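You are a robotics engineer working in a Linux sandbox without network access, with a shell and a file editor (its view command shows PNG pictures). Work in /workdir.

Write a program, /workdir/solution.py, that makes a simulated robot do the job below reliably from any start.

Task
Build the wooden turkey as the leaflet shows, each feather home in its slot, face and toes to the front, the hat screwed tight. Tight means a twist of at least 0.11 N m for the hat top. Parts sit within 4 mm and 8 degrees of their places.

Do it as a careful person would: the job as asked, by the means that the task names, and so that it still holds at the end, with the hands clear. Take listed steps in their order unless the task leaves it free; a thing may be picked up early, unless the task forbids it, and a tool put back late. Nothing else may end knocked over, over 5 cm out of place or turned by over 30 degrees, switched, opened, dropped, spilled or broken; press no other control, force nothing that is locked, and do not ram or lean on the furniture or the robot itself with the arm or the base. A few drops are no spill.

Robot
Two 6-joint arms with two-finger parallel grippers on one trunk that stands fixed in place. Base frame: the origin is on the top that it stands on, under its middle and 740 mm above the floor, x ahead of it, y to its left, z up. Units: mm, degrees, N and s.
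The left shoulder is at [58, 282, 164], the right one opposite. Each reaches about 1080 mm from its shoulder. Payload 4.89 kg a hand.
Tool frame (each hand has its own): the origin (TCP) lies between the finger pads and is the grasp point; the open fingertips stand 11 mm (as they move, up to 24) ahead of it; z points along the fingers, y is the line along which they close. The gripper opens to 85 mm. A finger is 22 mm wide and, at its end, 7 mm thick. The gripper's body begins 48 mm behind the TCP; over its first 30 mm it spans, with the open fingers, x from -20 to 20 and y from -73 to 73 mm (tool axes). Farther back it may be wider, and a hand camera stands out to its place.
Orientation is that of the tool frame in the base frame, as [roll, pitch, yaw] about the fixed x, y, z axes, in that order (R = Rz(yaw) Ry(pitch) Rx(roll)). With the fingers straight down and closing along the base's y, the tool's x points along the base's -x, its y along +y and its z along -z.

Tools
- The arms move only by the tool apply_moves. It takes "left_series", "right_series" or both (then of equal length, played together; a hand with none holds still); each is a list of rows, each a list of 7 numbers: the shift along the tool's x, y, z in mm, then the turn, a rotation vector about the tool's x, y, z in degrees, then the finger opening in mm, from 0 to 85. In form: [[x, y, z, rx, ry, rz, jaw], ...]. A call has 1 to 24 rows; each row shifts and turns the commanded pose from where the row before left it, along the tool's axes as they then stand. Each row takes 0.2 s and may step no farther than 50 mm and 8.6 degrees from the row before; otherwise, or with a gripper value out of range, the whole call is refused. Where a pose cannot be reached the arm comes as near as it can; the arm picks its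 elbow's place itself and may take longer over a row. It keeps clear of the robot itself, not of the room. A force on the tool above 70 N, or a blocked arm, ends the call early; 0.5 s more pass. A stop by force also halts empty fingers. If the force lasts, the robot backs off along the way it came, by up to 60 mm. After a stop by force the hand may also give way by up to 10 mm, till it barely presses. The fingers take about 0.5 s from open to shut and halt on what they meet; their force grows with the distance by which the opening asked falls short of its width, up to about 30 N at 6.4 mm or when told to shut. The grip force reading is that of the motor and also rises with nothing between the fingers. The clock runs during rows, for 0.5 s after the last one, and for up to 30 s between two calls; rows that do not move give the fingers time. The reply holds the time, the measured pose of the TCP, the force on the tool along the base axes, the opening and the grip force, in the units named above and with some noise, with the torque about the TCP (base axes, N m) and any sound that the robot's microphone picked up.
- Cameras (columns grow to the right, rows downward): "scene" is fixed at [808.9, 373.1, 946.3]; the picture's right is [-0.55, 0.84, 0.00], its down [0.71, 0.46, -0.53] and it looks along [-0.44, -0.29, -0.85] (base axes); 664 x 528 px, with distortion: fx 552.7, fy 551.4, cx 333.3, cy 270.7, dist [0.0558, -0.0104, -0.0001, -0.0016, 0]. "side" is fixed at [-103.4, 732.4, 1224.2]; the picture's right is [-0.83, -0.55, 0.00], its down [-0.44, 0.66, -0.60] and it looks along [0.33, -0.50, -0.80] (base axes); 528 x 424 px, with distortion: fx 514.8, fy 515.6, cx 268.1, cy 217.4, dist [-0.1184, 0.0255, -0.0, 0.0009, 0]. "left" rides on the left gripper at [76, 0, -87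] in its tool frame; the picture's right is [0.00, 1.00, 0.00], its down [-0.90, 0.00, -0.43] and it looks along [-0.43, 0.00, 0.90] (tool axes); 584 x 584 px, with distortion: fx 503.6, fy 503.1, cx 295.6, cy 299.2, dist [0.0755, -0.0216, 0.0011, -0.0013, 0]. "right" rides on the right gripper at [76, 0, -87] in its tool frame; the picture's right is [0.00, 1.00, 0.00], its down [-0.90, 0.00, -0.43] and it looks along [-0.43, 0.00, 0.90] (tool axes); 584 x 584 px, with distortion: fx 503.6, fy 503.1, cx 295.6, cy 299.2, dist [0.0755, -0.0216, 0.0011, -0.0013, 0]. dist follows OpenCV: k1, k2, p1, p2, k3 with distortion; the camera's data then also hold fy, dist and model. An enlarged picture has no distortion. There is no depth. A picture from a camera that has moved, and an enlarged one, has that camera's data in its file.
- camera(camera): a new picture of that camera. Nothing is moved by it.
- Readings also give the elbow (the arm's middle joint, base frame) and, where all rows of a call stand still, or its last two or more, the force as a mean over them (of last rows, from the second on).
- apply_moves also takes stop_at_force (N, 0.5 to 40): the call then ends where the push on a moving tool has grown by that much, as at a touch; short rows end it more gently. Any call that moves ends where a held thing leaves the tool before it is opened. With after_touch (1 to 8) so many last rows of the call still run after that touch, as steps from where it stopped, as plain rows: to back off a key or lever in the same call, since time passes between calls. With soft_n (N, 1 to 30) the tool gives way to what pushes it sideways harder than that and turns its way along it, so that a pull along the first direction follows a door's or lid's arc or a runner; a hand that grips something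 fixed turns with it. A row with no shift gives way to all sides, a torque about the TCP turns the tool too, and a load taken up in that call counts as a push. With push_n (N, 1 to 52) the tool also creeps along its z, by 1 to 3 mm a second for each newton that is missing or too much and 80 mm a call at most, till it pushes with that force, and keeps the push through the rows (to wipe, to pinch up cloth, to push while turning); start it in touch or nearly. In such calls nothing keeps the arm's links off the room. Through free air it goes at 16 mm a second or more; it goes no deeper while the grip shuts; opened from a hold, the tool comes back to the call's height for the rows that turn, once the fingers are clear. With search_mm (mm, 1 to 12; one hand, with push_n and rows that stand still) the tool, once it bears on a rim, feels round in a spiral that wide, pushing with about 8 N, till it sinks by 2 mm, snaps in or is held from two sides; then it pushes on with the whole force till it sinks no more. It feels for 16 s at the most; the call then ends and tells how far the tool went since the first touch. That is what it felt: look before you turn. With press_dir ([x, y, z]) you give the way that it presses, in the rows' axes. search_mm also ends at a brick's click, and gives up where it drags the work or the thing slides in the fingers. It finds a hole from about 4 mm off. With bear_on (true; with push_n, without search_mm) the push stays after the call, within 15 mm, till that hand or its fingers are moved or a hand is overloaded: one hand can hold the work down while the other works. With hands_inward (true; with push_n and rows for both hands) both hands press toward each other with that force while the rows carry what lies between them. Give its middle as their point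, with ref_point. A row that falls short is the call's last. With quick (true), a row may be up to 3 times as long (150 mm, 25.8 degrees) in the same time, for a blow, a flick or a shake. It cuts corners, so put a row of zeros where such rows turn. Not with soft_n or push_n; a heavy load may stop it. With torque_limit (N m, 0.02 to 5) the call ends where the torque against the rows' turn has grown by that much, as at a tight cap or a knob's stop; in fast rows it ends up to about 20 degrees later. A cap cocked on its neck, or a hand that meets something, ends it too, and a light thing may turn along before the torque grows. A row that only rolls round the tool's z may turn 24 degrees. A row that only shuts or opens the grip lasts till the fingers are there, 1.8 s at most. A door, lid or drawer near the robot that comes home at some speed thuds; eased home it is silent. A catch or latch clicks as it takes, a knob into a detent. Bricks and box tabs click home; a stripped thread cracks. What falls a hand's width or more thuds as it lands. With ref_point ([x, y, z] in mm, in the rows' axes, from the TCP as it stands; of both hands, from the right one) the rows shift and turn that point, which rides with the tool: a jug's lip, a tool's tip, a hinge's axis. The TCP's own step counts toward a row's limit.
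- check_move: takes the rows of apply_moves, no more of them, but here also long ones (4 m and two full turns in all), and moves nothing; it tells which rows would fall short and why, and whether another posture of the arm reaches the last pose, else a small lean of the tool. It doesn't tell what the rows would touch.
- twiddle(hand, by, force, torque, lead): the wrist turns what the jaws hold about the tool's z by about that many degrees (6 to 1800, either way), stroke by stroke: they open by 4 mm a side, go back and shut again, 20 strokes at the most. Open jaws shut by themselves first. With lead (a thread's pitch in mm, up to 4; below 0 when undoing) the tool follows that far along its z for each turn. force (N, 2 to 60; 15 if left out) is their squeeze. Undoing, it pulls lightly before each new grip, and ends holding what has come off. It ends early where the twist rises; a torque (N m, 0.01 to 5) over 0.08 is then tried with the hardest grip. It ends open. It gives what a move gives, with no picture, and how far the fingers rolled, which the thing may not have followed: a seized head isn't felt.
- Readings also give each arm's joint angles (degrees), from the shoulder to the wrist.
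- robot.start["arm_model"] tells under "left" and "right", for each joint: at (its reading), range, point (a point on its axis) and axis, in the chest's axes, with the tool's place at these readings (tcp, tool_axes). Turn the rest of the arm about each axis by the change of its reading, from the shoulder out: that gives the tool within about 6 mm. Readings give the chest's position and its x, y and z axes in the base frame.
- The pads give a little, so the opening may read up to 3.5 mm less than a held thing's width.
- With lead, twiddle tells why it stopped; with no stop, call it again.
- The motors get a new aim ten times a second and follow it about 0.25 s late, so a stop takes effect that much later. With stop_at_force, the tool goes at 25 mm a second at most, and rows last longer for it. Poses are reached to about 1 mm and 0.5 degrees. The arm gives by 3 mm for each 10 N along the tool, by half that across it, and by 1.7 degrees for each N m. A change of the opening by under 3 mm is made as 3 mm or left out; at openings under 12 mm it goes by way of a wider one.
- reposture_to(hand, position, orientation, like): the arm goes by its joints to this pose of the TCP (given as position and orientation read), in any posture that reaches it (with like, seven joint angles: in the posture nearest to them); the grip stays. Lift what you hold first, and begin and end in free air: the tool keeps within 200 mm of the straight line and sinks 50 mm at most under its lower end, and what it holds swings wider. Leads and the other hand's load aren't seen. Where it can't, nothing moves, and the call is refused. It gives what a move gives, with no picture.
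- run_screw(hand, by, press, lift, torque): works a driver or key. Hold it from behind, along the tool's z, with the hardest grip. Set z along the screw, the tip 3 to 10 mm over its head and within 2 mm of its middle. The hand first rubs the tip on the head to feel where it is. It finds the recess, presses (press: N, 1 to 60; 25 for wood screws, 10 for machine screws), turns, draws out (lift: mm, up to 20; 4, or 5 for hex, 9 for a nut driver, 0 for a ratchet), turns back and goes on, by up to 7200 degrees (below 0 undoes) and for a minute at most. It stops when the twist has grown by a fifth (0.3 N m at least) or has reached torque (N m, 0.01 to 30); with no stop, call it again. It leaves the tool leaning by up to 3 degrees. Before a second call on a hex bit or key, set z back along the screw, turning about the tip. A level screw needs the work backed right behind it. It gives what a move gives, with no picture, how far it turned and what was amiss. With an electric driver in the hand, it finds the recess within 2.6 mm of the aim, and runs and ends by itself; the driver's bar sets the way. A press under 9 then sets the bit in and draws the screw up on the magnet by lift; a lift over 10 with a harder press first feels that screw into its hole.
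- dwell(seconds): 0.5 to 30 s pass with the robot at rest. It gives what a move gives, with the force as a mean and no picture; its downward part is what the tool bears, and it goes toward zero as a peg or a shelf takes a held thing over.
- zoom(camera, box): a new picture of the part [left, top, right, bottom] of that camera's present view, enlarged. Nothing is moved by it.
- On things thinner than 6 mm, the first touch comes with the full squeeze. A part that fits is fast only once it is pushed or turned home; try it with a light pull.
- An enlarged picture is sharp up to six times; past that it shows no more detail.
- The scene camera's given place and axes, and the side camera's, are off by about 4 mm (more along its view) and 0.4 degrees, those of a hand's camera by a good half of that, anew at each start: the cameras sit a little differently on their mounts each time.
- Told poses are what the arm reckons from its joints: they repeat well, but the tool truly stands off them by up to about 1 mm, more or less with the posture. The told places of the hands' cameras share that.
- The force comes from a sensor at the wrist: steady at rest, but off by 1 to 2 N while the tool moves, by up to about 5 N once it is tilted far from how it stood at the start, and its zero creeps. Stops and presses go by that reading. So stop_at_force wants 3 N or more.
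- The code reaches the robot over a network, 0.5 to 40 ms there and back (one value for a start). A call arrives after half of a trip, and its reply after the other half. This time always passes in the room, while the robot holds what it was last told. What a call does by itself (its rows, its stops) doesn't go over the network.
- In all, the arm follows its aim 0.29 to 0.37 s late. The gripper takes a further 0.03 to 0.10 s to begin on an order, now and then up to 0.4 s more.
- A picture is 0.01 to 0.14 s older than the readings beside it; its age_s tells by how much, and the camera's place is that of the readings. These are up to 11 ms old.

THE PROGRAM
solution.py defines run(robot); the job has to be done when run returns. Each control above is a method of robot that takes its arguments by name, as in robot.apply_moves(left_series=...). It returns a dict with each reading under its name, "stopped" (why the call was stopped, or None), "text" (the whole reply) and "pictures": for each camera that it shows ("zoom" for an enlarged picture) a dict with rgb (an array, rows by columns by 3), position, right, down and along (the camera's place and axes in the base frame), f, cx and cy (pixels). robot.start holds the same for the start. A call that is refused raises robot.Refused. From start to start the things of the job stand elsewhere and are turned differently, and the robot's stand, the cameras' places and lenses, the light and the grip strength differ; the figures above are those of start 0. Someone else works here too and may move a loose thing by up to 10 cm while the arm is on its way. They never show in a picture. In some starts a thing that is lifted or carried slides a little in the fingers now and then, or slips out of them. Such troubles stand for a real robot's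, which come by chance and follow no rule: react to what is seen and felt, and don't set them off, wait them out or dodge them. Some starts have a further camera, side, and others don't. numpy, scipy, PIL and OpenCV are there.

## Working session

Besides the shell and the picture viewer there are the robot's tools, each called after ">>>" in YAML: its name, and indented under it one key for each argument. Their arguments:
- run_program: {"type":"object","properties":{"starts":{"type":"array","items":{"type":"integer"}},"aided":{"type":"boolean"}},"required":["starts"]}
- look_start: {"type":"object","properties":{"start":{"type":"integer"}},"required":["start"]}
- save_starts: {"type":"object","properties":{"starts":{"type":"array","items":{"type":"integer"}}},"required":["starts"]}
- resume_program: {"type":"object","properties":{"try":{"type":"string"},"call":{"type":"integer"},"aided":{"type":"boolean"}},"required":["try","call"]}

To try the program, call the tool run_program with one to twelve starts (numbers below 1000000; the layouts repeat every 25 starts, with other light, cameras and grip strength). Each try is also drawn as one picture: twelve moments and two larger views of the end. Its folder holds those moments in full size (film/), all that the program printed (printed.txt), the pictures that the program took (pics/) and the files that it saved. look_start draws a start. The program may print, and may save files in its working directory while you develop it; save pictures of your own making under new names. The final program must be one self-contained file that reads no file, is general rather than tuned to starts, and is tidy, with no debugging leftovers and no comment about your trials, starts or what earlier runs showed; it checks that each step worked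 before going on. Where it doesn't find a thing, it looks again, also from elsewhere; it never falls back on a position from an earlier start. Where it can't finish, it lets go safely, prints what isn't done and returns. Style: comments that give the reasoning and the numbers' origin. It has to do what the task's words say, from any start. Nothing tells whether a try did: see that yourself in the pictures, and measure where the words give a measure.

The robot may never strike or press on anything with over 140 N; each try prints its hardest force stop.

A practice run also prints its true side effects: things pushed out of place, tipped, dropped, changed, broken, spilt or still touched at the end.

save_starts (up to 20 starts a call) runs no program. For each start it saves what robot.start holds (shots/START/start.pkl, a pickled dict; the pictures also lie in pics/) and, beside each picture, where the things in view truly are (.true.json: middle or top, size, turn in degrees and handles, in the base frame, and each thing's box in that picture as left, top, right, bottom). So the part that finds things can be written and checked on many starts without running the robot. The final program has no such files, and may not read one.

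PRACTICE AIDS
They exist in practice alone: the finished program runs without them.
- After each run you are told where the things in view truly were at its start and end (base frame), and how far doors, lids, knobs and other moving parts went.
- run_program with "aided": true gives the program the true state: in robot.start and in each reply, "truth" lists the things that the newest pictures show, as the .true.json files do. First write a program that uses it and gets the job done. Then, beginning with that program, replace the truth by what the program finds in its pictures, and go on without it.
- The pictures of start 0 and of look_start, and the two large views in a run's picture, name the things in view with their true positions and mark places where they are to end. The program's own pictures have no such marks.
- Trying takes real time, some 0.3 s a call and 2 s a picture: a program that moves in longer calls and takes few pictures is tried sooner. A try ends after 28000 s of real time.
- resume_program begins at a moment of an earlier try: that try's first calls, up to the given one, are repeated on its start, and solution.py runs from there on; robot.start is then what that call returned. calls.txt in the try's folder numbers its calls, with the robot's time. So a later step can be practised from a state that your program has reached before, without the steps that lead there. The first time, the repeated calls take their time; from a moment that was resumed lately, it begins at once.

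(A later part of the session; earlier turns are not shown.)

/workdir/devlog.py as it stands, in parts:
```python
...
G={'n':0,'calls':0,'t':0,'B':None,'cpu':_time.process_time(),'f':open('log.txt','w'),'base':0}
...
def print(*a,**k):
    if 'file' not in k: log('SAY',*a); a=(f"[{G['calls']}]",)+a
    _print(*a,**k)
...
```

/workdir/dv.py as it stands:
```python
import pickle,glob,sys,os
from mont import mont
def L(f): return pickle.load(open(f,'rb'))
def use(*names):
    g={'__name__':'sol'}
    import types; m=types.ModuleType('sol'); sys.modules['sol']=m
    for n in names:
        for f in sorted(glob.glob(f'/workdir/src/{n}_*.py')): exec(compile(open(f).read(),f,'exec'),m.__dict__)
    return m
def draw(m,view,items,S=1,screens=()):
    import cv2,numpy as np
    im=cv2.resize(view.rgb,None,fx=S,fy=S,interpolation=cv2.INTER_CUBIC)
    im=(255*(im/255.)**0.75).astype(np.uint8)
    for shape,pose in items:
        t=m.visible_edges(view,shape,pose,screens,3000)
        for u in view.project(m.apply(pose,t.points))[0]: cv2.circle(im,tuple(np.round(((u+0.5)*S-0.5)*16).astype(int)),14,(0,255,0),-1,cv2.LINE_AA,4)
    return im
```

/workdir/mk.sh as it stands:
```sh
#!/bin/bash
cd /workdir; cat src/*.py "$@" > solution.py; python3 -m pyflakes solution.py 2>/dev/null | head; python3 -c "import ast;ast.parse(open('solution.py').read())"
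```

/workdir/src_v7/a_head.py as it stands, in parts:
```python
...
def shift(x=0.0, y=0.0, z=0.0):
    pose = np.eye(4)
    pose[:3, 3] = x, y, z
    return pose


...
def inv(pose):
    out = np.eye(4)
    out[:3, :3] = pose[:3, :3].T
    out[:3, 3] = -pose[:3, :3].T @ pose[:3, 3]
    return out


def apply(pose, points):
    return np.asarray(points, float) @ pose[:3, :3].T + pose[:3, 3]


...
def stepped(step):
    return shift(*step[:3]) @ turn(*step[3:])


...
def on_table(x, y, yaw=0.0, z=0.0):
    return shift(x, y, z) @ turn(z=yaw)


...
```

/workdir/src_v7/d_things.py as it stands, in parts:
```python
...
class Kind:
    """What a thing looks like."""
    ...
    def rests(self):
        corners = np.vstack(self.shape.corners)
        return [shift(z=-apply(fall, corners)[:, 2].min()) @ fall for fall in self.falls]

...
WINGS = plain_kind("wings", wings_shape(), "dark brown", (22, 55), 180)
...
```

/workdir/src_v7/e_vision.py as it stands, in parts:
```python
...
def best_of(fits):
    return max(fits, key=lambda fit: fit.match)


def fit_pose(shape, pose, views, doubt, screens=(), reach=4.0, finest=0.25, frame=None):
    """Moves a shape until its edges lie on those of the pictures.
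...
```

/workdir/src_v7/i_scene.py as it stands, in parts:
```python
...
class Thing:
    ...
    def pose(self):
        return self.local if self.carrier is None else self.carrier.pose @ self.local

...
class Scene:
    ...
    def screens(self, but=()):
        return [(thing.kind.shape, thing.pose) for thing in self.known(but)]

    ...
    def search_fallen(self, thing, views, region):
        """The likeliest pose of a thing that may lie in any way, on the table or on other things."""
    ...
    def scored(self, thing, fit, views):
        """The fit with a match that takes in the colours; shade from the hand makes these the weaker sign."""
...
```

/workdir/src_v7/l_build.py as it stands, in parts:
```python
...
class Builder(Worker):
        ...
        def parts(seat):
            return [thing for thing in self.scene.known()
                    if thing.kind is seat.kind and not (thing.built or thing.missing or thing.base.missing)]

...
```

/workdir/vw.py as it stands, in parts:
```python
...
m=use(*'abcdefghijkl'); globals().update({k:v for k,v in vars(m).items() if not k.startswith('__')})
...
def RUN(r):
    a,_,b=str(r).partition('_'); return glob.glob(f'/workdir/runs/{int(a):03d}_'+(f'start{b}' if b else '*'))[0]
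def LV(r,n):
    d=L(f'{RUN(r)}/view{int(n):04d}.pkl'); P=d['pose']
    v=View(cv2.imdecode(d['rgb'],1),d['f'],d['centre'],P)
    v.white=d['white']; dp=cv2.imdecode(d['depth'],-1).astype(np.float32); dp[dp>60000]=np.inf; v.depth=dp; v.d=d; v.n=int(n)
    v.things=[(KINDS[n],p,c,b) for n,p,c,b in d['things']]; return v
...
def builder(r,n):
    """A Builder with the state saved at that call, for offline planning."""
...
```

```bash
cd /workdir && sed -n 288,320p src/j_plan.py; cat src/f_search.py; sed -n 80,140p devlog.py; cat drop.py
```

```text
    def spots_for(self, thing, rest):
        """Free spots on the table for a thing that lies so, each with its turns."""
        spots = table_grid(self.scene.region + [[90], [-90]], 35, 10).reshape(-1, 3)
        room, centred = self.scene.room_at(spots, [thing]), shift(*-apply(rest, thing.kind.shape.middle)[:2]) @ rest
        # Best is a roomy spot that both arms reach well.
        merit = np.minimum(room, 110) - np.linalg.norm(spots[:, :2] - (380, 0), axis=1) / 8
        stops = []
        while len(stops) < 6 and np.any(room > thing.kind.shape.radius + 25):
            spot = spots[np.argmax(np.where(room > thing.kind.shape.radius + 25, merit, -np.inf))]
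            room[np.linalg.norm(spots - spot, axis=1) < 130] = 0
            stops.append([Seat(thing.kind, None, on_table(*spot[:2], yaw) @ centred) for yaw in range(0, 360, 45)])
        return stops

    def by_way_of(self, thing, stops, seats, worst=math.inf):
        """A plan that takes a thing to a stop from which it can be taken on to one of the seats, or None."""
        for stop in filter(lambda stop: self.best([thing], stop), stops):
            useful = [seat for seat in stop if self.best([Thing(thing.kind, seat.pose, seat.carrier)], seats, worst)]
            plan = self.best([thing], useful)
            if plan:
                return plan
        return None

    def ways_out_of_corner(self, thing):
        """Plans, or None, that set a fallen thing upright; else lay it so that the next grip can; else anyhow."""
        upright = self.stops_for(thing)
        yield from (self.best([thing], stop) for stop in upright)
        lying = [stop for rest in thing.kind.rests[1:] for stop in self.spots_for(thing, rest)[:2]]
        self.scene.dice.shuffle(lying)
        yield self.by_way_of(thing, lying, [seat for stop in upright[:3] for seat in stop])
        yield from (self.best([thing], stop) for stop in lying)

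    def press_on(self, thing):
        """A plan that sets two fingertips on a part, one on each side of the post; or None."""


# ---------------------------------------------------------------- searching

def likeness(tints, colour):
    """How well tints go with a colour, from 0 to 1.

    Shade changes the brightness and gloss the saturation much more than either changes the hue."""
    brightness, *chroma = COLOURS[colour]
    saturation = math.hypot(*chroma)
    along = unit(np.add(chroma, 1e-6))
    off = tints[..., 1:] - np.float32(chroma)
    misfit = (((tints[..., 0] - brightness) / 0.3) ** 2 + (off @ along / (0.05 + 0.2 * saturation)) ** 2
              + (off @ (along[::-1] * [1, -1]) / (0.05 + 0.06 * saturation)) ** 2)
    return 1 / (1 + (misfit / 4) ** 2)


def colour_scores(kind, poses, views, masks):
    """For each pose, how far the views show the kind's colours where they should be."""
    scores = []
    for colour, points in kind.patches:
        places = placed(poses, points)
        total, count = 0.0, 0.0
        for view, mask in zip(views, masks):
            pixels, depths = view.project(places)
            seen = view.shows(pixels, depths, mask)
            if seen.any():
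                total = total + np.sum(likeness(view.tints(pixels), colour) * seen, 1)
                count = count + seen.sum(1)
        scores.append(np.zeros(len(poses)) + total / (count + 0.15 * len(points)))
    return 0.5 * scores[0] + 0.5 * np.mean(scores, 0)


def table_grid(region, cell, height):
    ranges = [np.arange(low, high, cell) for low, high in np.transpose(region)]
    return np.stack(np.meshgrid(*ranges, [height], indexing="ij"), -1)[:, :, 0]


def off_robot(spots):
    """How far spots on the table lie from the feet of the robot's mast and arms."""
    return np.min([np.linalg.norm(spots[..., :2] - ball[:2], axis=-1) - ball[3] - 10
                   for ball in (MAST[0], *(balls[0] for balls in PEDESTALS.values()))], 0)


def blobs(kind, rest, views, masks, region, most):
    """Places on the table where the kind's leading colour makes a blob of its size."""
    colour, points = kind.patches[0]
    inner, outer = kind.blob
    cell = float(np.clip(inner / 4, 2.5, 6))
    grid = table_grid(region, cell, apply(rest, points)[:, 2].mean())
    total, count = np.zeros((2,) + grid.shape[:2], np.float32)
    for view, mask in zip(views, masks):
        pixels, depths = view.project(grid)
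        # Steep views count most, as they show a thing where it stands.
        weight = view.shows(pixels, depths, mask) * unit(view.pose[:3, 3] - grid)[..., 2] ** 4
        total += weight * likeness(view.tints(pixels), colour)
        count += weight
    span = np.arange(-round(outer / cell) - 1, round(outer / cell) + 2) * cell
    radii = np.hypot(span, span[:, None])
    disc, rim = ((cv2.filter2D(total, -1, kernel / kernel.sum()) /
                  (cv2.filter2D(count, -1, kernel / kernel.sum()) + 0.1))
                 for kernel in (1.0 * (radii <= inner), 1.0 * (abs(radii - outer) <= cell)))
    contrast, places = disc - rim, []
    contrast[off_robot(grid) < inner] = 0
    while len(places) < most and contrast.max() > 0.15:
        places.append(grid[np.unravel_index(contrast.argmax(), contrast.shape)])
        contrast[np.linalg.norm(grid - places[-1], axis=-1) < max(outer * 0.7, 20)] = 0
    return places


def poses_round(kind, rest, place):
    """Poses to try for a blob, in groups of like yaw: (yaws, shifts, 4, 4)."""
    lead = apply(rest, kind.patches[0][1]).mean(0)
    period = kind.period if rest[2, 2] > 0.99 else 360
    span = np.linspace(-1, 1, 7) * max(kind.blob[0] * 0.4, 4)
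    yaws = np.arange(0, period, 3 if kind.shape.radius > 80 else 15)
    poses = np.array([on_table(*place[:2], yaw) @ shift(-lead[0], -lead[1]) @ rest for yaw in yaws])
    return poses[:, None] + np.array([shift(x, y) - np.eye(4) for x in span for y in span])


def fit_on_table(shape, pose, views, screens, reach, finest=0.4):
    """Fits a thing that keeps its way of lying: it may only slide and turn on the table."""
    middle = apply(pose, shape.middle)
    frame = shift(*middle[:2])
    return fit_pose(shape, pose, views, [3 * reach, 3 * reach, 0.4, 0.1, 0.1, 15], screens, reach, finest, frame)


def slide_onto_edges(shape, pose, views, screens, span, frame=None, turns=None):
    """The pose, slid by up to span mm and turned a little, at which most edges run the right way.

    It slides and turns in the x-y plane of frame, which is the table if left out."""
    if frame is None:
        frame = shift(*apply(pose, shape.middle)[:2])
        turns = np.linspace(-1, 1, 5) * min(math.degrees(span / 2 / shape.radius), 12)
    steps = np.linspace(-span, span, 13)
    slides = np.array([shift(x, y) for x in steps for y in steps])
    poses = np.vstack([frame @ slides @ turn(z=angle) @ inv(frame) @ pose for angle in turns])
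    scores = np.zeros(len(poses))
    for view in views:
        trace = visible_edges(view, shape, pose, screens, most=120)
        if len(trace.points) > 5:
            pixels, depths = view.project(placed(poses, trace.points))
            flow = view.sample(view.edge_flow(round(1 + span / 9 * np.median(trace.scale))), pixels)
            x, y = trace.across.T
            agreement = flow[..., 0] * (x * x - y * y) + flow[..., 1] * 2 * x * y
            scores += agreement * view.shows(pixels, depths) @ trace.weight
    return poses[scores.argmax()]


def masks_of(views, screens, props=()):
    """Depth images in which the robot and the screens hide what they cover, and props what lies behind them."""
    masks = [view.depth.copy() for view in views]
    for view, mask in zip(views, masks):
        solids = [apply(pose, solid) for shape, pose in props for solid in shape.corners]
        for depth, index in sorted((-view.project(solid)[1].max(), index) for index, solid in enumerate(solids)):
            view.paint(mask, solids[index], -depth, rim=1)
        np.minimum(mask, view.depth, out=mask)
        for shape, pose in screens:
            for solid in shape.corners:
                view.paint(mask, apply(pose, solid), 0.0, rim=1)
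    return masks


def search(kind, shape, views, masks, screens, region, rests, most):
    """The likeliest place of a thing in the region: a Fit whose match includes its colours."""
    span = float(np.clip(shape.radius / 4, 8, 30))

    def tried(start):
        start = slide_onto_edges(shape, start, views, screens, span)
        fit = fit_on_table(shape, start, views, screens, span / 5 + 1, 0.7)
        fit.match *= colour_scores(kind, fit.pose[None], views, masks)[0] * fit.count / (fit.count + 15)
        return fit

    fits = [Fit(None, 0.0, 0.0)]
    for rest in rests:
        for place in blobs(kind, rest, views, masks, region, most):
            poses = poses_round(kind, rest, place)
            scores = colour_scores(kind, poses.reshape(-1, 4, 4), views, masks).reshape(poses.shape[:2])
            by_yaw = scores.max(1)
            for _ in range(4):
                yaw = by_yaw.argmax()
                if by_yaw[yaw] < max(0.3, 0.8 * scores.max(), best_of(fits).match):
                    break
                start = poses[yaw, scores[yaw].argmax()]
                fits.append(tried(start))
                by_yaw[[gap(start, pose)[1] < 20 for pose in poses[:, 0]]] = 0
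    # An outline often fits nearly as well when it is turned by quarters, so these are tried too.
    best = best_of(fits)
    if best.pose is not None:
        middle = shift(*apply(best.pose, shape.middle if shape.radius > 45 else np.zeros(3))[:2])
        fits += [tried(middle @ turn(z=yaw) @ inv(middle) @ best.pose) for yaw in range(0, kind.period, 90)]
    return best_of(fits)


@lru_cache(None)
def skin_of(shape, count=120):
    """Points spread evenly over a shape's surface, and the outward normals there."""
    points = surface_points(shape.corners, shape.radius / 12)
    planes = np.vstack(shape.planes)
    points = points[shape.distance(points) > -0.2]
    heights = abs(points @ planes[:, :3].T + planes[:, 3])
    chosen = np.random.default_rng(0).permutation(len(points))[:count]
    return points[chosen], planes[heights.argmin(1)[chosen], :3]


def tumbled_poses(kind, views, masks, region, obstacles, dice):
    """Poses, in any way of lying, whose outline best covers the kind's colour in all the views.

    A swarm of poses starts where all views show that colour; the best of them breed the next swarm."""
    shape, colour = kind.shape, kind.colour
    maps = []
    for view in views:
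        tints = view.tints(np.stack(np.meshgrid(*map(np.arange, view.size)), -1))
        own = likeness(tints, colour)
        maps.append(np.float32(np.clip(4 * own / (own + likeness(tints, "table") + 0.4) - 1.6, -1, 1)))

    def votes(places):
        for view, image, mask in zip(views, maps, masks):
            pixels, depths = view.project(places)
            yield view, view.sample(image, pixels) * view.shows(pixels, depths, mask)

    def gain(poses):
        points, normals = skin_of(shape)
        places, facing = placed(poses, points), normals @ poses[:, :3, :3].swapaxes(1, 2)
        covered = sum(np.mean(vote * np.maximum(np.sum(facing * unit(view.pose[:3, 3] - places), -1), 0), 1)
                      for view, vote in votes(places)) / len(views)
        some = places[:, ::4]
        depth = np.min([some[..., 2]] + [body.distance(apply(inv(pose), some)) for body, pose in near], 0)
        return covered + 0.01 * np.minimum(depth.min(1) + 2, 0)

    spots = np.vstack([table_grid(region, 4, height) for height in range(4, 80, 8)])
    odds = np.maximum(sum(vote for _, vote in votes(spots)), 0).ravel() ** 6 + 1e-9
    spots = spots.reshape(-1, 3)
    for _ in range(3):
        first = spots[np.argmax(cv2.blur(odds.reshape(-1, len(np.arange(*region[:, 1], 4))), (5, 5)))]
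        inside = np.linalg.norm((spots - first)[:, :2], axis=1) < shape.radius
        near = [(body, pose) for body, pose in obstacles if body.distance(apply(inv(pose), first)) < 2 * shape.radius]
        swarm = np.tile(np.eye(4), (1500, 1, 1))
        swarm[:, :3, :3] = Rotation.random(len(swarm), random_state=dice).as_matrix()
        swarm[:, :3, 3] = dice.choice(spots[inside], len(swarm), p=odds[inside] / odds[inside].sum())
        centred = shift(*-shape.middle)
        for spread in np.geomspace(1, 0.08, 12):
            parents = swarm[np.argsort(-gain(swarm @ centred))[:30]]
            swarm = np.repeat(parents, 15, 0)
            twists = Rotation.from_rotvec(dice.normal(0, 0.3 * spread, (len(swarm), 3)))
            swarm[:, :3, :3] = twists.as_matrix() @ swarm[:, :3, :3]
            swarm[:, :3, 3] += dice.normal(0, 7 * spread, (len(swarm), 3))
            swarm[::15] = parents
        # Feet and brim are the same on both faces, so the upper face is taken for the top.
        yield parents[0] @ turn(y=180 * (parents[0][2, 2] < 0 and kind not in FEATHERS)) @ centred
        odds[inside] = 1e-9


def table_bounds(views):
    """The range of x and y in which the table's plane looks grey in the views."""
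    grid = table_grid(TABLE, 10, 0)
    grey = count = 0
    for view in views:
        pixels, depths = view.project(grid)
        seen, tints = view.shows(pixels, depths), view.tints(pixels)
        grey = grey + seen * (np.linalg.norm(tints[..., 1:], axis=-1) < 0.09) * (tints[..., 0] > -0.5)
        count = count + seen
    plain = cv2.erode(np.uint8(grey > 0.6 * count), np.ones((5, 5), np.uint8))
    spots = grid[plain > 0][:, :2]
    return np.array([spots.min(0) - 20, spots.max(0) + 20]) if len(spots) > 2000 else TABLE
def advance(self,whim):
    pickle.dump(state(self),open(f"state{G['calls']:04d}.pkl",'wb')); return _advance(self,whim)
Builder.advance=advance
_init=Builder.__init__
def init(self,robot):
    if 'RESUME' in globals():
        rs=[robot.camera(camera=h) for h in HANDS]; robot.start={**(robot.start if 'left_position' in robot.start else robot.dwell(seconds=0.5)),'pictures':{**rs[0]['pictures'],**rs[1]['pictures']}}
    _init(self,robot); G['B']=self
    if 'RESUME' in globals():
        restore(self,pickle.loads(RESUME[1])); G['calls']=RESUME[0]
Builder.__init__=init
wrap(Rig,'calibrate',lambda s,a,r,p: None if p is True else f" lens {a[0].hand} {step_between(np.eye(4),a[0].lens)}")
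wrap(Scene,'search_fallen',lambda s,a,r,p: None if p is True else f" FALLEN {a[0].kind.name} {r.match:.2f} {P3(r.pose) if r.pose is not None else ''} views {len(a[1])}")
wrap(Builder,'slide',lambda s,a,r,p: a[0].thing.pose if p is True else f"  SLID wanted {step_between(p,a[0].seat.at(0))[[0,1,5]]} got {step_between(p,a[0].thing.pose)[[0,1,5]]}")

# dev: lets things drop now and then
_pick=Builder.pick
def pick(self,plan):
    _pick(self,plan); a=plan.arm; r=G.setdefault('dice',np.random.default_rng(int(abs(self.scene.stand.pose[0,3]*100)))); done=G.setdefault('dropped',set())
    if plan.thing in done or r.random()>DROP_P: return
    done.add(plan.thing)
    for k in range(20):
        d=turn(z=r.uniform(0,360))[:3,0]*r.uniform(10,28); up=r.uniform(0,30)
        poses=[shift(*(d*k+[0,0,up*min(k,1)]))@a.pose for k in range(1,5)]; q=postures_for(a.hand,poses)
        if q is not None and self.has_room(a,q).all(): break
    rows=[[*map(float,step_between(p0,p1)),0. if k<2 else 85.] for k,(p0,p1) in enumerate(zip([a.pose]+poses,poses))]
    self.rig.call('apply_moves',**{a.hand+'_series':rows}); self.rig.set_jaw(a,0)
    raise Setback('DEV DROP of the '+plan.thing.kind.name)
Builder.pick=pick
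DROP_P=0.25
```

```bash
cd /workdir && ./mk.sh devlog.py && wc -l solution.py
```

```text
2627 solution.py
```

```bash
cd /workdir && cat > quit3.py <<'EOF'

# dev: ends the run early when no plan is found
_fetch=Builder.fetch
def fetch(self,planner,step):
    try: return _fetch(self,planner,step)
    except Setback as s:
        if 'no way yet' in str(s):
            G['noway']=G.get('noway',0)+1
            if G['noway']>=2: globals()['PATIENCE']=0
        raise
Builder.fetch=fetch
EOF
./mk.sh devlog.py quit3.py
```

```text
(no output)
```

>>> run_program:
  starts: [22]

```text
start 22: the program ran to its end; ended at 828 s after 484 calls; force stops 0; side effects: none; picture: runs/051_start22/film.png
truly, at the start (base frame, mm): turkey stand middle [305.0, 92.0, 81.0], turned -89.0 degrees; red feather middle [287.0, 314.0, 75.0], turned -100.0 degrees; orange feather middle [317.0, 479.0, 75.0], turned -100.0 degrees; yellow feather middle [365.0, 385.0, 75.0], turned -100.0 degrees; green feather middle [297.0, 369.0, 75.0], turned -100.0 degrees; yellow feather middle [355.0, 330.0, 75.0], turned -100.0 degrees; orange feather middle [307.0, 424.0, 75.0], turned -100.0 degrees; red feather middle [375.0, 441.0, 75.0], turned -100.0 degrees; purple feather middle [379.0, -153.0, 51.0], turned -99.0 degrees; cream feather middle [319.0, -119.0, 51.0], turned -99.0 degrees; blue feather middle [386.0, -105.0, 51.0], turned -99.0 degrees; blue feather middle [327.0, -72.0, 51.0], turned -99.0 degrees; cream feather middle [371.0, -200.0, 51.0], turned -99.0 degrees; purple feather middle [312.0, -166.0, 51.0], turned -99.0 degrees; orange feet middle [334.0, -379.0, 5.0], turned -82.0 degrees; turkey body middle [161.0, -55.0, 28.0], turned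 1.0 degrees
truly, at the end (base frame, mm): turkey stand middle [305.0, 92.0, 81.0], turned -89.0 degrees; red feather middle [369.0, -1.0, 87.0], turned 91.0 degrees; orange feather middle [368.0, 24.0, 113.0], turned 91.0 degrees; yellow feather middle [368.0, 56.0, 129.0], turned 91.0 degrees; green feather middle [368.0, 93.0, 136.0], turned -89.0 degrees; yellow feather middle [367.0, 130.0, 129.0], turned -89.0 degrees; orange feather middle [365.0, 162.0, 113.0], turned -89.0 degrees; red feather middle [366.0, 188.0, 87.0], turned -89.0 degrees; purple feather middle [330.0, 158.0, 84.0], turned 91.0 degrees; cream feather middle [331.0, 135.0, 102.0], turned -89.0 degrees; blue feather middle [331.0, 108.0, 111.0], turned -89.0 degrees; blue feather middle [332.0, 77.0, 111.0], turned -89.0 degrees; cream feather middle [332.0, 50.0, 102.0], turned -89.0 degrees; purple feather middle [333.0, 27.0, 84.0], turned -89.0 degrees; orange feet middle [248.0, 91.0, 25.0], turned -89.0 degrees; turkey body middle [262.0, 91.0, 58.0], turned 1.0 degrees
[97] Trying again: the long orange feather did not go in.
[189] Trying again: the short purple feather did not go in.
[278] Trying again: the short blue feather did not go in.
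[484] The turkey is built and its hat is tight.
```

```bash
cd /workdir && grep -n "PICK\|SLID" runs/051_start22/log.txt | tail -9; ls runs/051_start22/state*.pkl | tr '\n' ' '; cat lg.sh; cat why.py; cat sim.py; cat sim2.py
```

```text
200:[263 361s] PICK short blue feather right (386,-104,7;81) for short blue feather in slot 3 grip cost 0.5 w 8 open 28 cpu 41
225:[295 404s] PICK short blue feather right (327,-71,7;81) for short blue feather in slot 4 grip cost 0.5 w 8 open 28 cpu 44
240:[314 424s] PICK feet left (347,-376,0;-82) for feet grip cost 0.0 w 56.5 open 76 cpu 46
254:[334 456s] PICK body left (160,-55,0;85) for body grip cost 0.0 w 58 open 78 cpu 49
268:[353 482s] PICK wings left (85,167,0;129) for wings grip cost 0.3 w 28 open 48 cpu 50
282:[372 507s] PICK collar left (435,224,0;38) for collar grip cost 0.0 w 32 open 52 cpu 52
296:[391 532s] PICK head left (104,-136,0;-116) for head grip cost 0.0 w 42 open 62 cpu 54
311:[412 560s] PICK brim right (101,292,0;0) for brim grip cost 0.3 w 52 open 72 cpu 56
327:[434 596s] PICK hat right (439,-337,0;15) for hat grip cost 0.0 w 32 open 52 cpu 61
runs/051_start22/state0000.pkl runs/051_start22/state0041.pkl runs/051_start22/state0061.pkl runs/051_start22/state0081.pkl runs/051_start22/state0097.pkl runs/051_start22/state0114.pkl runs/051_start22/state0134.pkl runs/051_start22/state0154.pkl runs/051_start22/state0173.pkl runs/051_start22/state0189.pkl runs/051_start22/state0205.pkl runs/051_start22/state0225.pkl runs/051_start22/state0244.pkl runs/051_start22/state0263.pkl runs/051_start22/state0278.pkl runs/051_start22/state0295.pkl runs/051_start22/state0314.pkl runs/051_start22/state0334.pkl runs/051_start22/state0353.pkl runs/051_start22/state0372.pkl runs/051_start22/state0391.pkl runs/051_start22/state0412.pkl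 runs/051_start22/state0434.pkl runs/051_start22/state0479.pkl runs/051_start22/state0482.pkl #!/bin/bash
# lg.sh RUN[_startS] [from] [to]: the log between two calls; runs of failed ways are folded
r=$1; case $r in *_*) d=$(printf %03d ${r%_*})_start${r#*_};; *) d=$(printf %03d $r)_*;; esac
awk -v a=${2:-0} -v b=${3:-99999} '{n=substr($1,2)+0} n>=a && n<=b { if ($0 ~ /way .* None/) {c++; next} if (c) {print "   (" c " failed ways)"; c=0} print }' /workdir/runs/$d/log.txt | cut -c1-${W:-170} | head -${H:-90}
from vw import *
def parts_of(B,hand,q,opening,but=()):
    """names of the binding constraints"""
    q=np.atleast_2d(q); out={}
    balls,tools=robot_balls(hand,q)
    out['mast']=ball_gap(balls,MAST)[0]-SELF_MARGIN
    out['opedestal']=ball_gap(balls,PEDESTALS[other(hand)])[0]-SELF_MARGIN
    out['pedestal']=ball_gap(balls[:,WRIST_BALL-5:],PEDESTALS[hand])[0]-SELF_MARGIN
    out['upper']=ball_gap(balls[:,WRIST_BALL+5:],balls[:,:ELBOW_BALL])[0]-SELF_MARGIN
    out['fore']=ball_gap(balls[:,HAND_BALL:],balls[:,ELBOW_BALL:WRIST_BALL])[0]-SELF_MARGIN
    out['ahead']=wrist_ahead(q)[0]-LEAST_AHEAD
    links=(balls[:,:HAND_BALL]-PADDING+BULGE)[0]; L=apply(tools[0],gripper_lumps(opening,4).reshape(-1,3))
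    out['table']=min(L[:,2].min(),(links[:,2]-links[:,3]).min())
    for name,(s,p) in [('chairs',CHAIRS)]+[(t.kind.name,(t.kind.bulk or t.kind.shape,t.pose)) for t in B.scene.known(but)]:
        d=s.distance(apply(inv(p),L)); k=d.argmin()
        a=(s.distance(apply(inv(p),links[:,:3]))-links[:,3]).min()
        if d.min()<3: out[name+str(gripper_lumps(opening,4).reshape(-1,3)[k].round().astype(int).tolist())]=d.min()
        if a<3: out['arm:'+name]=a
    return {k:round(float(v)) for k,v in out.items() if v<3}
def why_seat(B,seat,maxcost=99):
    for hand in HANDS:
        for g in grips_of(seat.kind):
          if g.cost<maxcost:
            for s in seat.turns()[:1] if seat.kind in FEATHERS else seat.turns():
                poses=[s.at(h)@g.tool for h in (s.spare,s.entry+STAND_OFF)]
                if poses[0][2,2]>-0.15: continue
                q=[inverse(hand,p) for p in poses]
                tilt=math.degrees(math.acos(-g.tool[2,2]))
                print(hand,f'w{g.width} cost {g.cost:.1f} tilt {tilt:.0f} z',poses[0][:3,2],'x',poses[0][:3,0],[None if a is None else parts_of(B,hand,a,round(g.width+6)) for a in q])
if __name__=='__main__':
    B=builder(sys.argv[1],sys.argv[2])
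    for t in B.scene.loose: print(t.kind.name,t.pose[:2,3].round(),round(yaw_of(t.pose)),end='; ')
    seat=B.open_seats()[0][0]; print(seat.name,seat.at(0)[:3,3],seat.out)
    why_seat(B,seat,float(sys.argv[3]) if len(sys.argv)>3 else 2.5)
"""Offline walk through the whole job with the planner only."""
from why import *
import time
def fresh(s):
    B=builder('25_5',0); F=L(f'v/found{s}.pkl'); sc=B.scene
    for t in sc.loose: t.put(settled(t.kind.shape,F[t.kind.name]) if t not in sc.cards else F[t.kind.name])
    sc.region=np.array([[-60.,-700],[660,700]]); B.surveys=2
    for a in B.arms: a.joints=PARKED[0]; a.pose=forward(a.hand,a.joints)[1][0]
    return B
def fill(B,n):
    for step in B.steps[:n]:
        for seat in step:
            t=next(t for t in B.scene.things if t.kind is seat.kind and not t.built); t.put(seat.at(0),seat.carrier); t.built=seat.name
if __name__=='__main__':
  for s in sys.argv[1:]:
    B=fresh(s); fill(B,1); print('layout',s,B.scene.stand.pose[:2,3].round(),round(yaw_of(B.scene.stand.pose)))
    P=Planner(B.scene,B.arms)
    for seat in B.steps[1][:2]:
        res=[]
        for hand in HANDS:
            for g in grips_of(seat.kind):
                tool=g.tool; poses=[seat.at(h)@tool for h in (0,seat.entry+12,seat.entry+STAND_OFF)]
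                if poses[0][2,2]>-0.15: continue
                sl=P.slack(P.room(hand),poses,round(g.width),round(g.width+6))
                if sl[0]>0: res.append(f"{hand[0]}{g.width:.0f}/{math.degrees(math.acos(-tool[2,2])):.0f}:"+','.join(f'{x:.0f}' for x in sl))
        print('  ',seat.name[-6:],' '.join(sorted(set(res))))
"""Kinematic walk through the whole job, without pictures."""
from sim import *
import builtins
def rand_layout(B,seed):
    r=np.random.default_rng(seed); sc=B.scene; U=r.uniform
    for t in sc.loose: t.local=None
    sx,sy=U(165,505),U(-130,150)
    gens=[(sc.stand,lambda:(sx,sy,r.choice([-90,-90,90,180,0])+U(-13,13))),
      (sc.racks[0],lambda:(U(260,450),sy+U(230,330),U(-125,-60))),(sc.racks[1],lambda:(U(210,380),sy-U(200,320),U(72,120))),
      (sc.cards[0],lambda:(U(410,565),sy+U(240,380),U(-10,10))),(sc.cards[1],lambda:(U(410,520),sy-U(250,430),U(-10,10)))]
    gens+=[(t,lambda:(U(-10,520),U(-480,480),U(-180,180))) for t in sc.parts.values()]
    for t,g in gens:
        pts=m.surface_points((t.kind.bulk or t.kind.shape).corners,15.)
        for k in range(3000):
            P=on_table(*g()); q=apply(P,pts)
            d=sc.room_at(q,[t]).min() if sc.known([t]) else 99
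            if d>(25 if t not in sc.cards else 10) and (t not in sc.parts.values() or off_robot(q).min()>40): t.put(P); break
        else: return rand_layout(B,seed+100000)
def kinematic(B,log):
    rig=B.rig
    def follow(arm,poses,**k):
        for p in poses:
            q=inverse(arm.hand,p)
            if q is not None: arm.joints=q
        arm.pose=poses[-1]; B.rows+=len(poses)
        arm.width=arm.jaw if arm.jaw>0 else B.w
    rig.follow=follow; rig.look=lambda *a,**k: None; B.rows=0
    def check_site(arm,thing): return [None]
    B.check_site=check_site; B.sight=lambda *a: None
    B.scene.sort_feathers=lambda *a: None; B.scene.in_seat=lambda t,s,v: Fit(s[0],1,100)
    def look_for(t): t.missing=False
    B.look_for=look_for; B.inspect=lambda: setattr(B,'inspected',True)
    def screw(arm,hat,seat): hat.built=seat.name; hat.missing=False; arm.jaw=arm.width=40
    B.screw=screw
    def sink(arm,seat,h): follow(arm,[seat.at(h)@inv(arm.load.local)]); return h
    B.sink=sink
    def show(arm):
        flip = np.eye(4) if arm.hand == "left" else MIRROR
        B.travel(arm, flip @ SHOWING @ flip); B.travel(B.idle(arm), flip @ aimed_at(apply(SHOWING, [0, 0, 40]), 300, 90, 70) @ flip); arm.unsure=False; log.append('show')
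    B.show=show
    reach=B.reach
    def rch(plan):
        B.w=plan.grip.width; t=plan.thing
        if t.kind is STAND: s=step_between(t.pose,plan.seat.at(0)); log.append(f'slide({np.hypot(*s[:2]):.0f},{s[5]:.0f})')
        elif plan.seat.name is None: log.append('relay:'+t.kind.name.replace(' feather',''))
        elif plan.grip.cost>=POOR: log.append('poor:'+plan.seat.name.replace(' feather in',''))
        reach(plan)
    B.reach=rch
    m.print=lambda s: log.append('!'+s[14:70])
def walk(s):
    B=fresh(s if s<13 else 0); log=[]
    if s>=13: rand_layout(B,s)
    st=B.scene.stand.pose; t0=time.time()
    m.PATIENCE=3; kinematic(B,log); B.build(); left=[x.name for st_ in B.open_seats() for x in st_]
    from itertools import groupby
    print(s,f'({st[0,3]:.0f},{st[1,3]:.0f};{yaw_of(st):.0f})','OK' if not left else 'FAIL '+left[0],f'{time.time()-t0:.0f}s rows {B.rows}',' '.join(k+(f'x{n}' if (n:=len(list(g)))>1 else '') for k,g in groupby(log))[:330],flush=True)
    return B
if __name__=='__main__':
    from multiprocessing import Pool
    def w(s): walk(s)
    with Pool(2) as p: p.map(w,range(int(sys.argv[1]),int(sys.argv[2])),1)
```

```bash
cd /workdir && cat > st22.py <<'EOF'
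from vw import *
import pickle
s=L(f'{RUN("51_22")}/state0353.pkl')
T=s['things']
for i,t in enumerate(T):
    if t[0]=='stand': T[i]=(t[0],on_table(286,96,-84),t[2],t[3],True)
    if t[0]=='wings': T[i]=(t[0],on_table(230,100)@WINGS.rests[-1],None,None,True); s['fallen'][i]=True
for a in s['arms'].values(): a['way_out']=None; a['load']=None
s['arms']['left']['jaw']=85
open('/tmp/resume.py','w').write('RESUME=(340,%r)\n'%pickle.dumps(s))
EOF
python3 st22.py && cp /tmp/resume.py resume22.py && ./mk.sh resume22.py devlog.py quit3.py
```

```text
(no output)
```

>>> resume_program:
  try: "050_start22"
  call: 340

```text
start 22: the program ran to its end; ended at 926 s after 99 calls; force stops 0; side effects: none; picture: runs/052_start22/film.png
truly, at the start (base frame, mm): turkey stand middle [305.0, 92.0, 81.0], turned -89.0 degrees; red feather middle [287.0, 314.0, 75.0], turned -100.0 degrees; orange feather middle [317.0, 479.0, 75.0], turned -100.0 degrees; yellow feather middle [365.0, 385.0, 75.0], turned -100.0 degrees; green feather middle [297.0, 369.0, 75.0], turned -100.0 degrees; yellow feather middle [355.0, 330.0, 75.0], turned -100.0 degrees; orange feather middle [307.0, 424.0, 75.0], turned -100.0 degrees; red feather middle [375.0, 441.0, 75.0], turned -100.0 degrees; purple feather middle [379.0, -153.0, 51.0], turned -99.0 degrees; cream feather middle [319.0, -119.0, 51.0], turned -99.0 degrees; blue feather middle [386.0, -105.0, 51.0], turned -99.0 degrees; blue feather middle [327.0, -72.0, 51.0], turned -99.0 degrees; cream feather middle [371.0, -200.0, 51.0], turned -99.0 degrees; purple feather middle [312.0, -166.0, 51.0], turned -99.0 degrees; orange feet middle [334.0, -379.0, 5.0], turned -82.0 degrees; turkey body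 middle [161.0, -55.0, 28.0], turned 1.0 degrees
truly, at the end (base frame, mm): turkey stand middle [307.0, 92.0, 81.0], turned -90.0 degrees; red feather middle [371.0, -2.0, 87.0], turned 90.0 degrees; orange feather middle [371.0, 23.0, 113.0], turned 90.0 degrees; yellow feather middle [371.0, 55.0, 129.0], turned 90.0 degrees; green feather middle [370.0, 93.0, 136.0], turned -90.0 degrees; yellow feather middle [369.0, 130.0, 129.0], turned -90.0 degrees; orange feather middle [368.0, 162.0, 113.0], turned -90.0 degrees; red feather middle [370.0, 187.0, 87.0], turned -90.0 degrees; purple feather middle [334.0, 158.0, 84.0], turned -90.0 degrees; cream feather middle [334.0, 135.0, 102.0], turned -90.0 degrees; blue feather middle [334.0, 108.0, 111.0], turned -90.0 degrees; blue feather middle [335.0, 77.0, 111.0], turned -90.0 degrees; cream feather middle [335.0, 50.0, 102.0], turned -90.0 degrees; purple feather middle [335.0, 27.0, 84.0], turned -90.0 degrees; orange feet middle [251.0, 92.0, 25.0], turned -89.0 degrees; turkey body middle [265.0, 92.0, 58.0], turned 0.0 degrees
[392] Trying again: there is no way yet to mount the wings.
[435] Trying again: there is no way yet to mount the wings.
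[437] Not done: wings, collar, head, brim, hat.
```

```bash
cd /workdir && ./lg.sh 52_22; ls runs/052_start22 | tr '\n' ' '
```

```text
[340 0s] LOOK FOR stand
[343 476s]  search stand 0.09 (271,96,0;-25) views 2
[343 476s]   follow stand False 0.24 n605 s0.17 [0. 0. 0.]
[343 476s]  search stand 0.08 (245,92,0;-42) views 2
[346 487s]  search stand 0.10 (317,104,0;141) views 4
[349 496s]  search stand 0.35 (307,93,-1;-90) views 6
[349 496s]   looked: missing False (307,93,0;-90)
[349 496s] LOOK FOR wings
[352 510s]  FALLEN wings 0.29 (187,117,52;51 up-0.64) views 2
[355 518s]  FALLEN wings 0.31 (185,121,29;53 up-0.19) views 4
[358 534s]  FALLEN wings 0.21 (185,115,41;52 up-0.64) views 6
[361 557s]  FALLEN wings 0.21 (188,116,41;46 up-0.64) views 8
[382 614s]  FALLEN wings 0.27 (181,117,31;52 up-0.19) views 10
[385 638s]  FALLEN wings 0.23 (186,115,41;49 up-0.64) views 12
[389 663s]  FALLEN wings 0.21 (189,114,41;45 up-0.64) views 14
[392 694s]  FALLEN wings 0.22 (190,115,42;46 up-0.64) views 16
[392 694s]   looked: missing True (230,100,42;0 up-0.64)
[392 694s] SAY Trying again: there is no way yet to mount the wings.
[392 694s] LOOK FOR wings
[395 721s]  FALLEN wings 0.36 (188,119,39;54 up-0.64) views 2
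[399 734s]  FALLEN wings 0.22 (203,108,49;54 up-1.00) views 4
[402 750s]  FALLEN wings 0.19 (197,116,42;32 up-0.64) views 6
[405 777s]  FALLEN wings 0.18 (202,108,49;54 up-1.00) views 8
[425 825s]  FALLEN wings 0.30 (189,119,41;50 up-0.64) views 10
[429 846s]  FALLEN wings 0.23 (185,115,42;53 up-0.64) views 12
[432 871s]  FALLEN wings 0.20 (196,115,42;34 up-0.64) views 14
[435 895s]  FALLEN wings 0.20 (-127,-65,30;89 up-0.19) views 16
[435 895s]   looked: missing True (230,100,42;0 up-0.64)
[435 895s] SAY Trying again: there is no way yet to mount the wings.
[437 926s] SAY Not done: wings, collar, head, brim, hat.
calls.txt film film.png log.txt pics printed.txt solution.py state0340.pkl state0392.pkl view0342.pkl view0343.pkl view0345.pkl view0346.pkl view0348.pkl view0349.pkl view0351.pkl view0352.pkl view0354.pkl view0355.pkl view0357.pkl view0358.pkl view0360.pkl view0361.pkl view0363.pkl view0365.pkl view0368.pkl view0370.pkl view0372.pkl view0374.pkl view0376.pkl view0378.pkl view0380.pkl view0382.pkl view0384.pkl view0385.pkl view0388.pkl view0389.pkl view0391.pkl view0392.pkl view0394.pkl view0395.pkl view0398.pkl view0399.pkl view0401.pkl view0402.pkl view0404.pkl view0405.pkl view0407.pkl view0409.pkl view0411.pkl view0413.pkl view0415.pkl view0417.pkl view0419.pkl view0421.pkl view0423.pkl view0425.pkl view0428.pkl view0429.pkl view0431.pkl view0432.pkl view0434.pkl view0435.pkl 
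```

```bash
cd /workdir && cat > t22.py <<'EOF'
from why import *
import time
B=builder('52_22',392); sc=B.scene; W=sc.parts[WINGS]
m.Kind.leans=property(lambda s: True)
for ns in ([351,352],[351,352,354,355],[351,352,354,355,357,358],[394,395],[394,395,398,399],[394,395,398,399,401,402]):
    views=[LV('52_22',n) for n in ns]
    t0=time.time(); f=sc.search_fallen(W,views,np.array([230,100])+[[-260],[260]])
    print(ns,f'{f.match:.2f}',apply(f.pose,W.kind.shape.middle),f.pose[:3,0],f.pose[:3,2],f'{time.time()-t0:.0f}s',flush=True)
EOF
python3 t22.py
```

```text
[351, 352] 0.33 [204.66 107.48  26.04] [0.6 0.8 0. ] [ 0.79 -0.59 -0.19] 10s
[351, 352, 354, 355] 0.30 [204.33 107.21  24.25] [ 0.6  0.8 -0. ] [ 0.78 -0.59 -0.19] 19s
[351, 352, 354, 355, 357, 358] 0.38 [203.09 107.2   36.16] [-0.59 -0.76 -0.29] [ 0.68 -0.66  0.32] 18s
[394, 395] 0.20 [203.04 102.57  28.71] [0.67 0.74 0.  ] [ 0.57 -0.51 -0.64] 7s
[394, 395, 398, 399] 0.22 [202.65 107.89  25.2 ] [0.58 0.81 0.  ] [-0.  0. -1.] 12s
[394, 395, 398, 399, 401, 402] 0.21 [202.93 102.39  25.  ] [0.72 0.69 0.  ] [ 0.53 -0.55 -0.64] 18s
```

```bash
cd /workdir && sed -n 95,213p src/e_vision.py
```

```text
            flow /= np.linalg.norm(flow, axis=2, keepdims=True) + CLEAR_EDGE ** 2
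            self.flows[blur] = cv2.GaussianBlur(flow, (0, 0), blur) * blur
        return self.flows[blur]

    def sample(self, image, pixels):
        pixels = pixels.astype(np.float32)
        flat = pixels.reshape(len(pixels), -1, 2)
        out = cv2.remap(image, flat[..., 0], flat[..., 1], cv2.INTER_LINEAR, borderMode=cv2.BORDER_REPLICATE)
        return out.reshape(pixels.shape[:-1] + image.shape[2:])


@dataclass
class Trace:
    """Edge samples of a shape in one view, and the edges that the picture has across each."""
    view: View
    points: np.ndarray  # in the shape's frame
    across: np.ndarray  # unit normals in the picture
    weight: np.ndarray
    scale: np.ndarray  # pixels for each mm
    found: np.ndarray = None  # (samples, 4): places of the picture's edges along across
    strength: np.ndarray = None  # their contrast, from 0 to 1


def visible_edges(view, shape, pose, screens=(), most=400):
    """The outline, creases and marks of a shape that the view shows at this pose."""
    eye = apply(inv(pose), view.pose[:3, 3])
    toward = unit(eye - shape.points)
    facing_a, facing_b = np.sum(toward * shape.normal_a, 1), np.sum(toward * shape.normal_b, 1)
    outline = facing_a * facing_b < 0
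    inner = (shape.is_crease | shape.is_mark) & (np.minimum(facing_a, facing_b) > 0.2)
    chosen = np.flatnonzero(outline | inner)
    chosen = chosen[view.sees(apply(pose, shape.points[chosen]), [(shape, pose), *screens])]
    chosen = chosen[np.linspace(0, len(chosen) - 1, min(most, len(chosen))).astype(int)]
    points = apply(pose, shape.points[chosen])
    pixels, depths = view.project(points)
    run = view.project(points + shape.tangents[chosen] @ pose[:3, :3].T)[0] - pixels
    scale = view.f / depths
    # Creases often have next to no contrast; edges seen end-on count for little.
    weight = np.where(outline | shape.is_mark, 1.0, 0.3)[chosen] * np.minimum(
        shape.length[chosen] * np.linalg.norm(run, axis=1) / scale, 1.0)
    return Trace(view, shape.points[chosen], unit(run[:, ::-1] * [1, -1]), weight, scale)


def find_edges(trace, pose, reach):
    """Looks across each sample, reach mm to either side, for the four clearest edges."""
    view, across = trace.view, trace.across
    pixels = view.project(apply(pose, trace.points))[0]
    half = int(np.clip(reach * np.median(trace.scale), 4, 60))
    line = pixels[:, None] + np.arange(-half - 2, half + 3)[:, None] * across[:, None]
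    sideways = (across[:, ::-1] * [1, -1])[:, None]
    profile = sum(view.sample(view.smooth, line + k * sideways) for k in (-1.5, 0, 1.5)) / 3
    # Edges are placed by the plain slope: in the logarithm they would lie toward their dark side.
    slope = np.linalg.norm(profile[:, 2:] - profile[:, :-2], axis=2)
    before, here, after = slope[:, :-2], slope[:, 1:-1], slope[:, 2:]
    contrast = np.linalg.norm(np.log(profile[:, 3:-1] / profile[:, 1:-3]), axis=2)
    peaks = np.where((here >= before) & (here > after), contrast, 0)
    place = np.arange(-half, half + 1) + (before - after) / 2 / np.minimum(before + after - 2 * here, -1e-6)
    best = np.argsort(-peaks, 1)[:, :4]
    peaks = np.take_along_axis(peaks, best, 1)
    trace.found = np.take_along_axis(place, best, 1) + np.sum(pixels * across, 1)[:, None]
    trace.strength = peaks ** 2 / (peaks ** 2 + CLEAR_EDGE ** 2)


def pull(trace, pose, blur):
    """How far (mm) the picture's edges lie off the samples, how surely, and the derivatives.

    Edges within about blur mm attract. The derivatives are by a step of the shape in its own axes."""
    view = trace.view
    relative = inv(view.pose) @ pose
    local = apply(relative, trace.points)
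    pixels = view.f * local[:, :2] / local[:, 2:] + view.centre
    miss = (trace.found - np.sum(pixels * trace.across, 1)[:, None]) / trace.scale[:, None]
    spread = np.maximum(blur, 0.8 / trace.scale)[:, None]
    likely = trace.strength * np.exp(-0.5 * np.minimum((miss / spread) ** 2, 50))
    total = likely.sum(1) + 1e-9
    normal = np.c_[trace.across, -np.sum(trace.across * local[:, :2], 1) / local[:, 2]]
    own = normal @ relative[:3, :3]
    return np.sum(likely * miss, 1) / total, likely.max(1), np.c_[own, np.radians(np.cross(trace.points, own))]


@dataclass
class Fit:
    pose: np.ndarray
    match: float  # the share of the expected edges that the pictures have
    count: float  # how many edge samples that is reckoned from


def best_of(fits):
    return max(fits, key=lambda fit: fit.match)


def fit_pose(shape, pose, views, doubt, screens=(), reach=4.0, finest=0.25, frame=None):
    """Moves a shape until its edges lie on those of the pictures.

    doubt is how far the given pose may be wrong: mm along and degrees about the axes of frame,
    which is the pose itself if left out."""
    first, inside = pose, np.eye(4) if frame is None else inv(frame) @ pose
    carry = np.kron(np.eye(2), inside[:3, :3])  # from a step in the shape's axes to one in frame's
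    carry[:3, 3:] = np.radians(np.cross(inside[:3, 3], inside[:3, :3].T).T)
    stiffness = carry.T @ np.diag(1 / np.square(doubt)) @ carry
    match = count = 0.0
    for reach in np.geomspace(reach, max(3 * finest, 0.6), 3):
        traces = [visible_edges(view, shape, pose, screens) for view in views]
        traces = [trace for trace in traces if len(trace.points) > 5]
        if not traces:
            return Fit(first, 0.0, 0.0)
        for trace in traces:
            find_edges(trace, pose, 1.5 * reach)
        for blur in np.geomspace(reach * 0.7, reach / 3, 4):
            matrix, vector = stiffness.copy(), -stiffness @ step_between(first, pose)
            match = count = 0.0
            for trace in traces:
                miss, sure, slopes = pull(trace, pose, blur)
                weight = trace.weight * sure / (sure + 0.15) * sure / np.maximum(blur, 0.8 / trace.scale) ** 2
                matrix += slopes.T @ (weight[:, None] * slopes)
                vector += slopes.T @ (weight * miss)
                match, count = match + trace.weight @ sure, count + trace.weight.sum()
            pose = pose @ stepped(np.linalg.solve(matrix, vector))
    return Fit(pose, match / count, count)
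```

```bash
cd /workdir && cat > t22.py <<'EOF'
from why import *
import time
B=builder('52_22',392); sc=B.scene; W=sc.parts[WINGS]; shape=W.kind.shape; screens=sc.screens([W])
dice=np.random.default_rng(1)
def pol(pose,views,reach):
    fit=fit_pose(shape,pose,views,[6,6,6,12,12,12],screens,reach,frame=shift(*apply(pose,shape.middle)))
    return sc.scored(W,fit,views)
for ns in ([351,352,354,355],[351,352,354,355,357,358],[394,395,398,399],[394,395,398,399,401,402]):
    views=[LV('52_22',n) for n in ns]
    t0=time.time(); f=sc.search_fallen(W,views,np.array([230,100])+[[-260],[260]])
    print(ns,f'{f.match:.2f}',apply(f.pose,W.kind.shape.middle),f.pose[:3,0],f.pose[:3,2],f'{time.time()-t0:.0f}s',flush=True)
    for reach in (4,8):
        t0=time.time(); best=f; hist=[]
        for k in range(30):
            c=shift(*apply(best.pose,shape.middle))
            g=pol(c@stepped(dice.normal(0,[3,3,5,10,10,6]))@inv(c)@best.pose,views,reach); hist.append(g.match)
            best=best_of([best,g])
        print('  ',reach,f'{best.match:.2f}',apply(best.pose,shape.middle),best.pose[:3,0],best.pose[:3,2],f'{time.time()-t0:.0f}s',' '.join(f'{100*h:.0f}' for h in hist),flush=True)
EOF
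python3 t22.py
```

```text
[351, 352, 354, 355] 0.30 [204.33 107.21  24.25] [ 0.6  0.8 -0. ] [ 0.78 -0.59 -0.19] 10s
   4 0.31 [203.91 106.74  24.02] [ 0.6   0.8  -0.02] [ 0.78 -0.59 -0.19] 1s 25 31 31 23 30 16 28 29 27 18 28 27 18 28 27 17 27 18 21 21 23 31 31 25 25 19 25 25 31 23
   8 0.32 [203.86 107.01  13.47] [0.62 0.78 0.09] [ 0.77 -0.63  0.1 ] 1s 17 26 21 22 27 28 31 32 28 32 30 26 29 27 24 16 27 28 23 25 30 25 30 28 32 29 27 28 30 29
[351, 352, 354, 355, 357, 358] 0.20 [199.99 103.87  24.72] [0.69 0.72 0.  ] [ 0.55 -0.53 -0.64] 14s
   4 0.23 [200.91 107.97  21.72] [ 0.51  0.81 -0.29] [ 0.51 -0.56 -0.66] 2s 21 19 19 18 16 13 19 14 19 21 19 23 19 16 15 23 16 17 14 23 17 15 15 16 20 16 16 14 20 16
   8 0.28 [203.12 107.59  36.  ] [0.6  0.75 0.28] [ 0.68 -0.29 -0.68] 2s 17 18 17 19 15 15 18 17 16 16 20 16 17 21 16 14 23 21 28 19 19 19 24 19 15 26 17 16 18 26
[394, 395, 398, 399] 0.22 [202.65 107.89  25.2 ] [0.58 0.81 0.  ] [-0.  0. -1.] 9s
   4 0.24 [203.84 106.41  31.68] [0.56 0.78 0.27] [ 0.24  0.16 -0.96] 1s 15 17 19 19 16 21 20 13 17 18 16 22 13 18 13 19 22 18 18 15 15 19 16 16 16 20 24 24 18 17
   8 0.26 [203.73 105.76  36.6 ] [0.58 0.77 0.27] [ 0.12  0.26 -0.96] 1s 14 18 23 16 21 21 21 24 20 14 18 23 26 20 17 23 21 17 19 22 22 22 15 17 18 16 24 14 25 20
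[394, 395, 398, 399, 401, 402] 0.21 [202.93 102.39  25.  ] [0.72 0.69 0.  ] [ 0.53 -0.55 -0.64] 15s
   4 0.26 [205.81 100.32  26.39] [ 0.74  0.67 -0.01] [ 0.66 -0.74 -0.12] 2s 17 19 20 22 20 19 19 19 20 22 21 20 13 13 19 18 16 14 21 19 23 26 17 25 20 22 19 24 14 19
   8 0.27 [208.8  102.89  25.23] [0.59 0.76 0.27] [ 0.76 -0.4  -0.51] 2s 19 19 20 20 18 21 19 19 20 18 21 22 19 20 24 16 17 20 18 22 23 12 24 19 19 22 27 22 22 20
```

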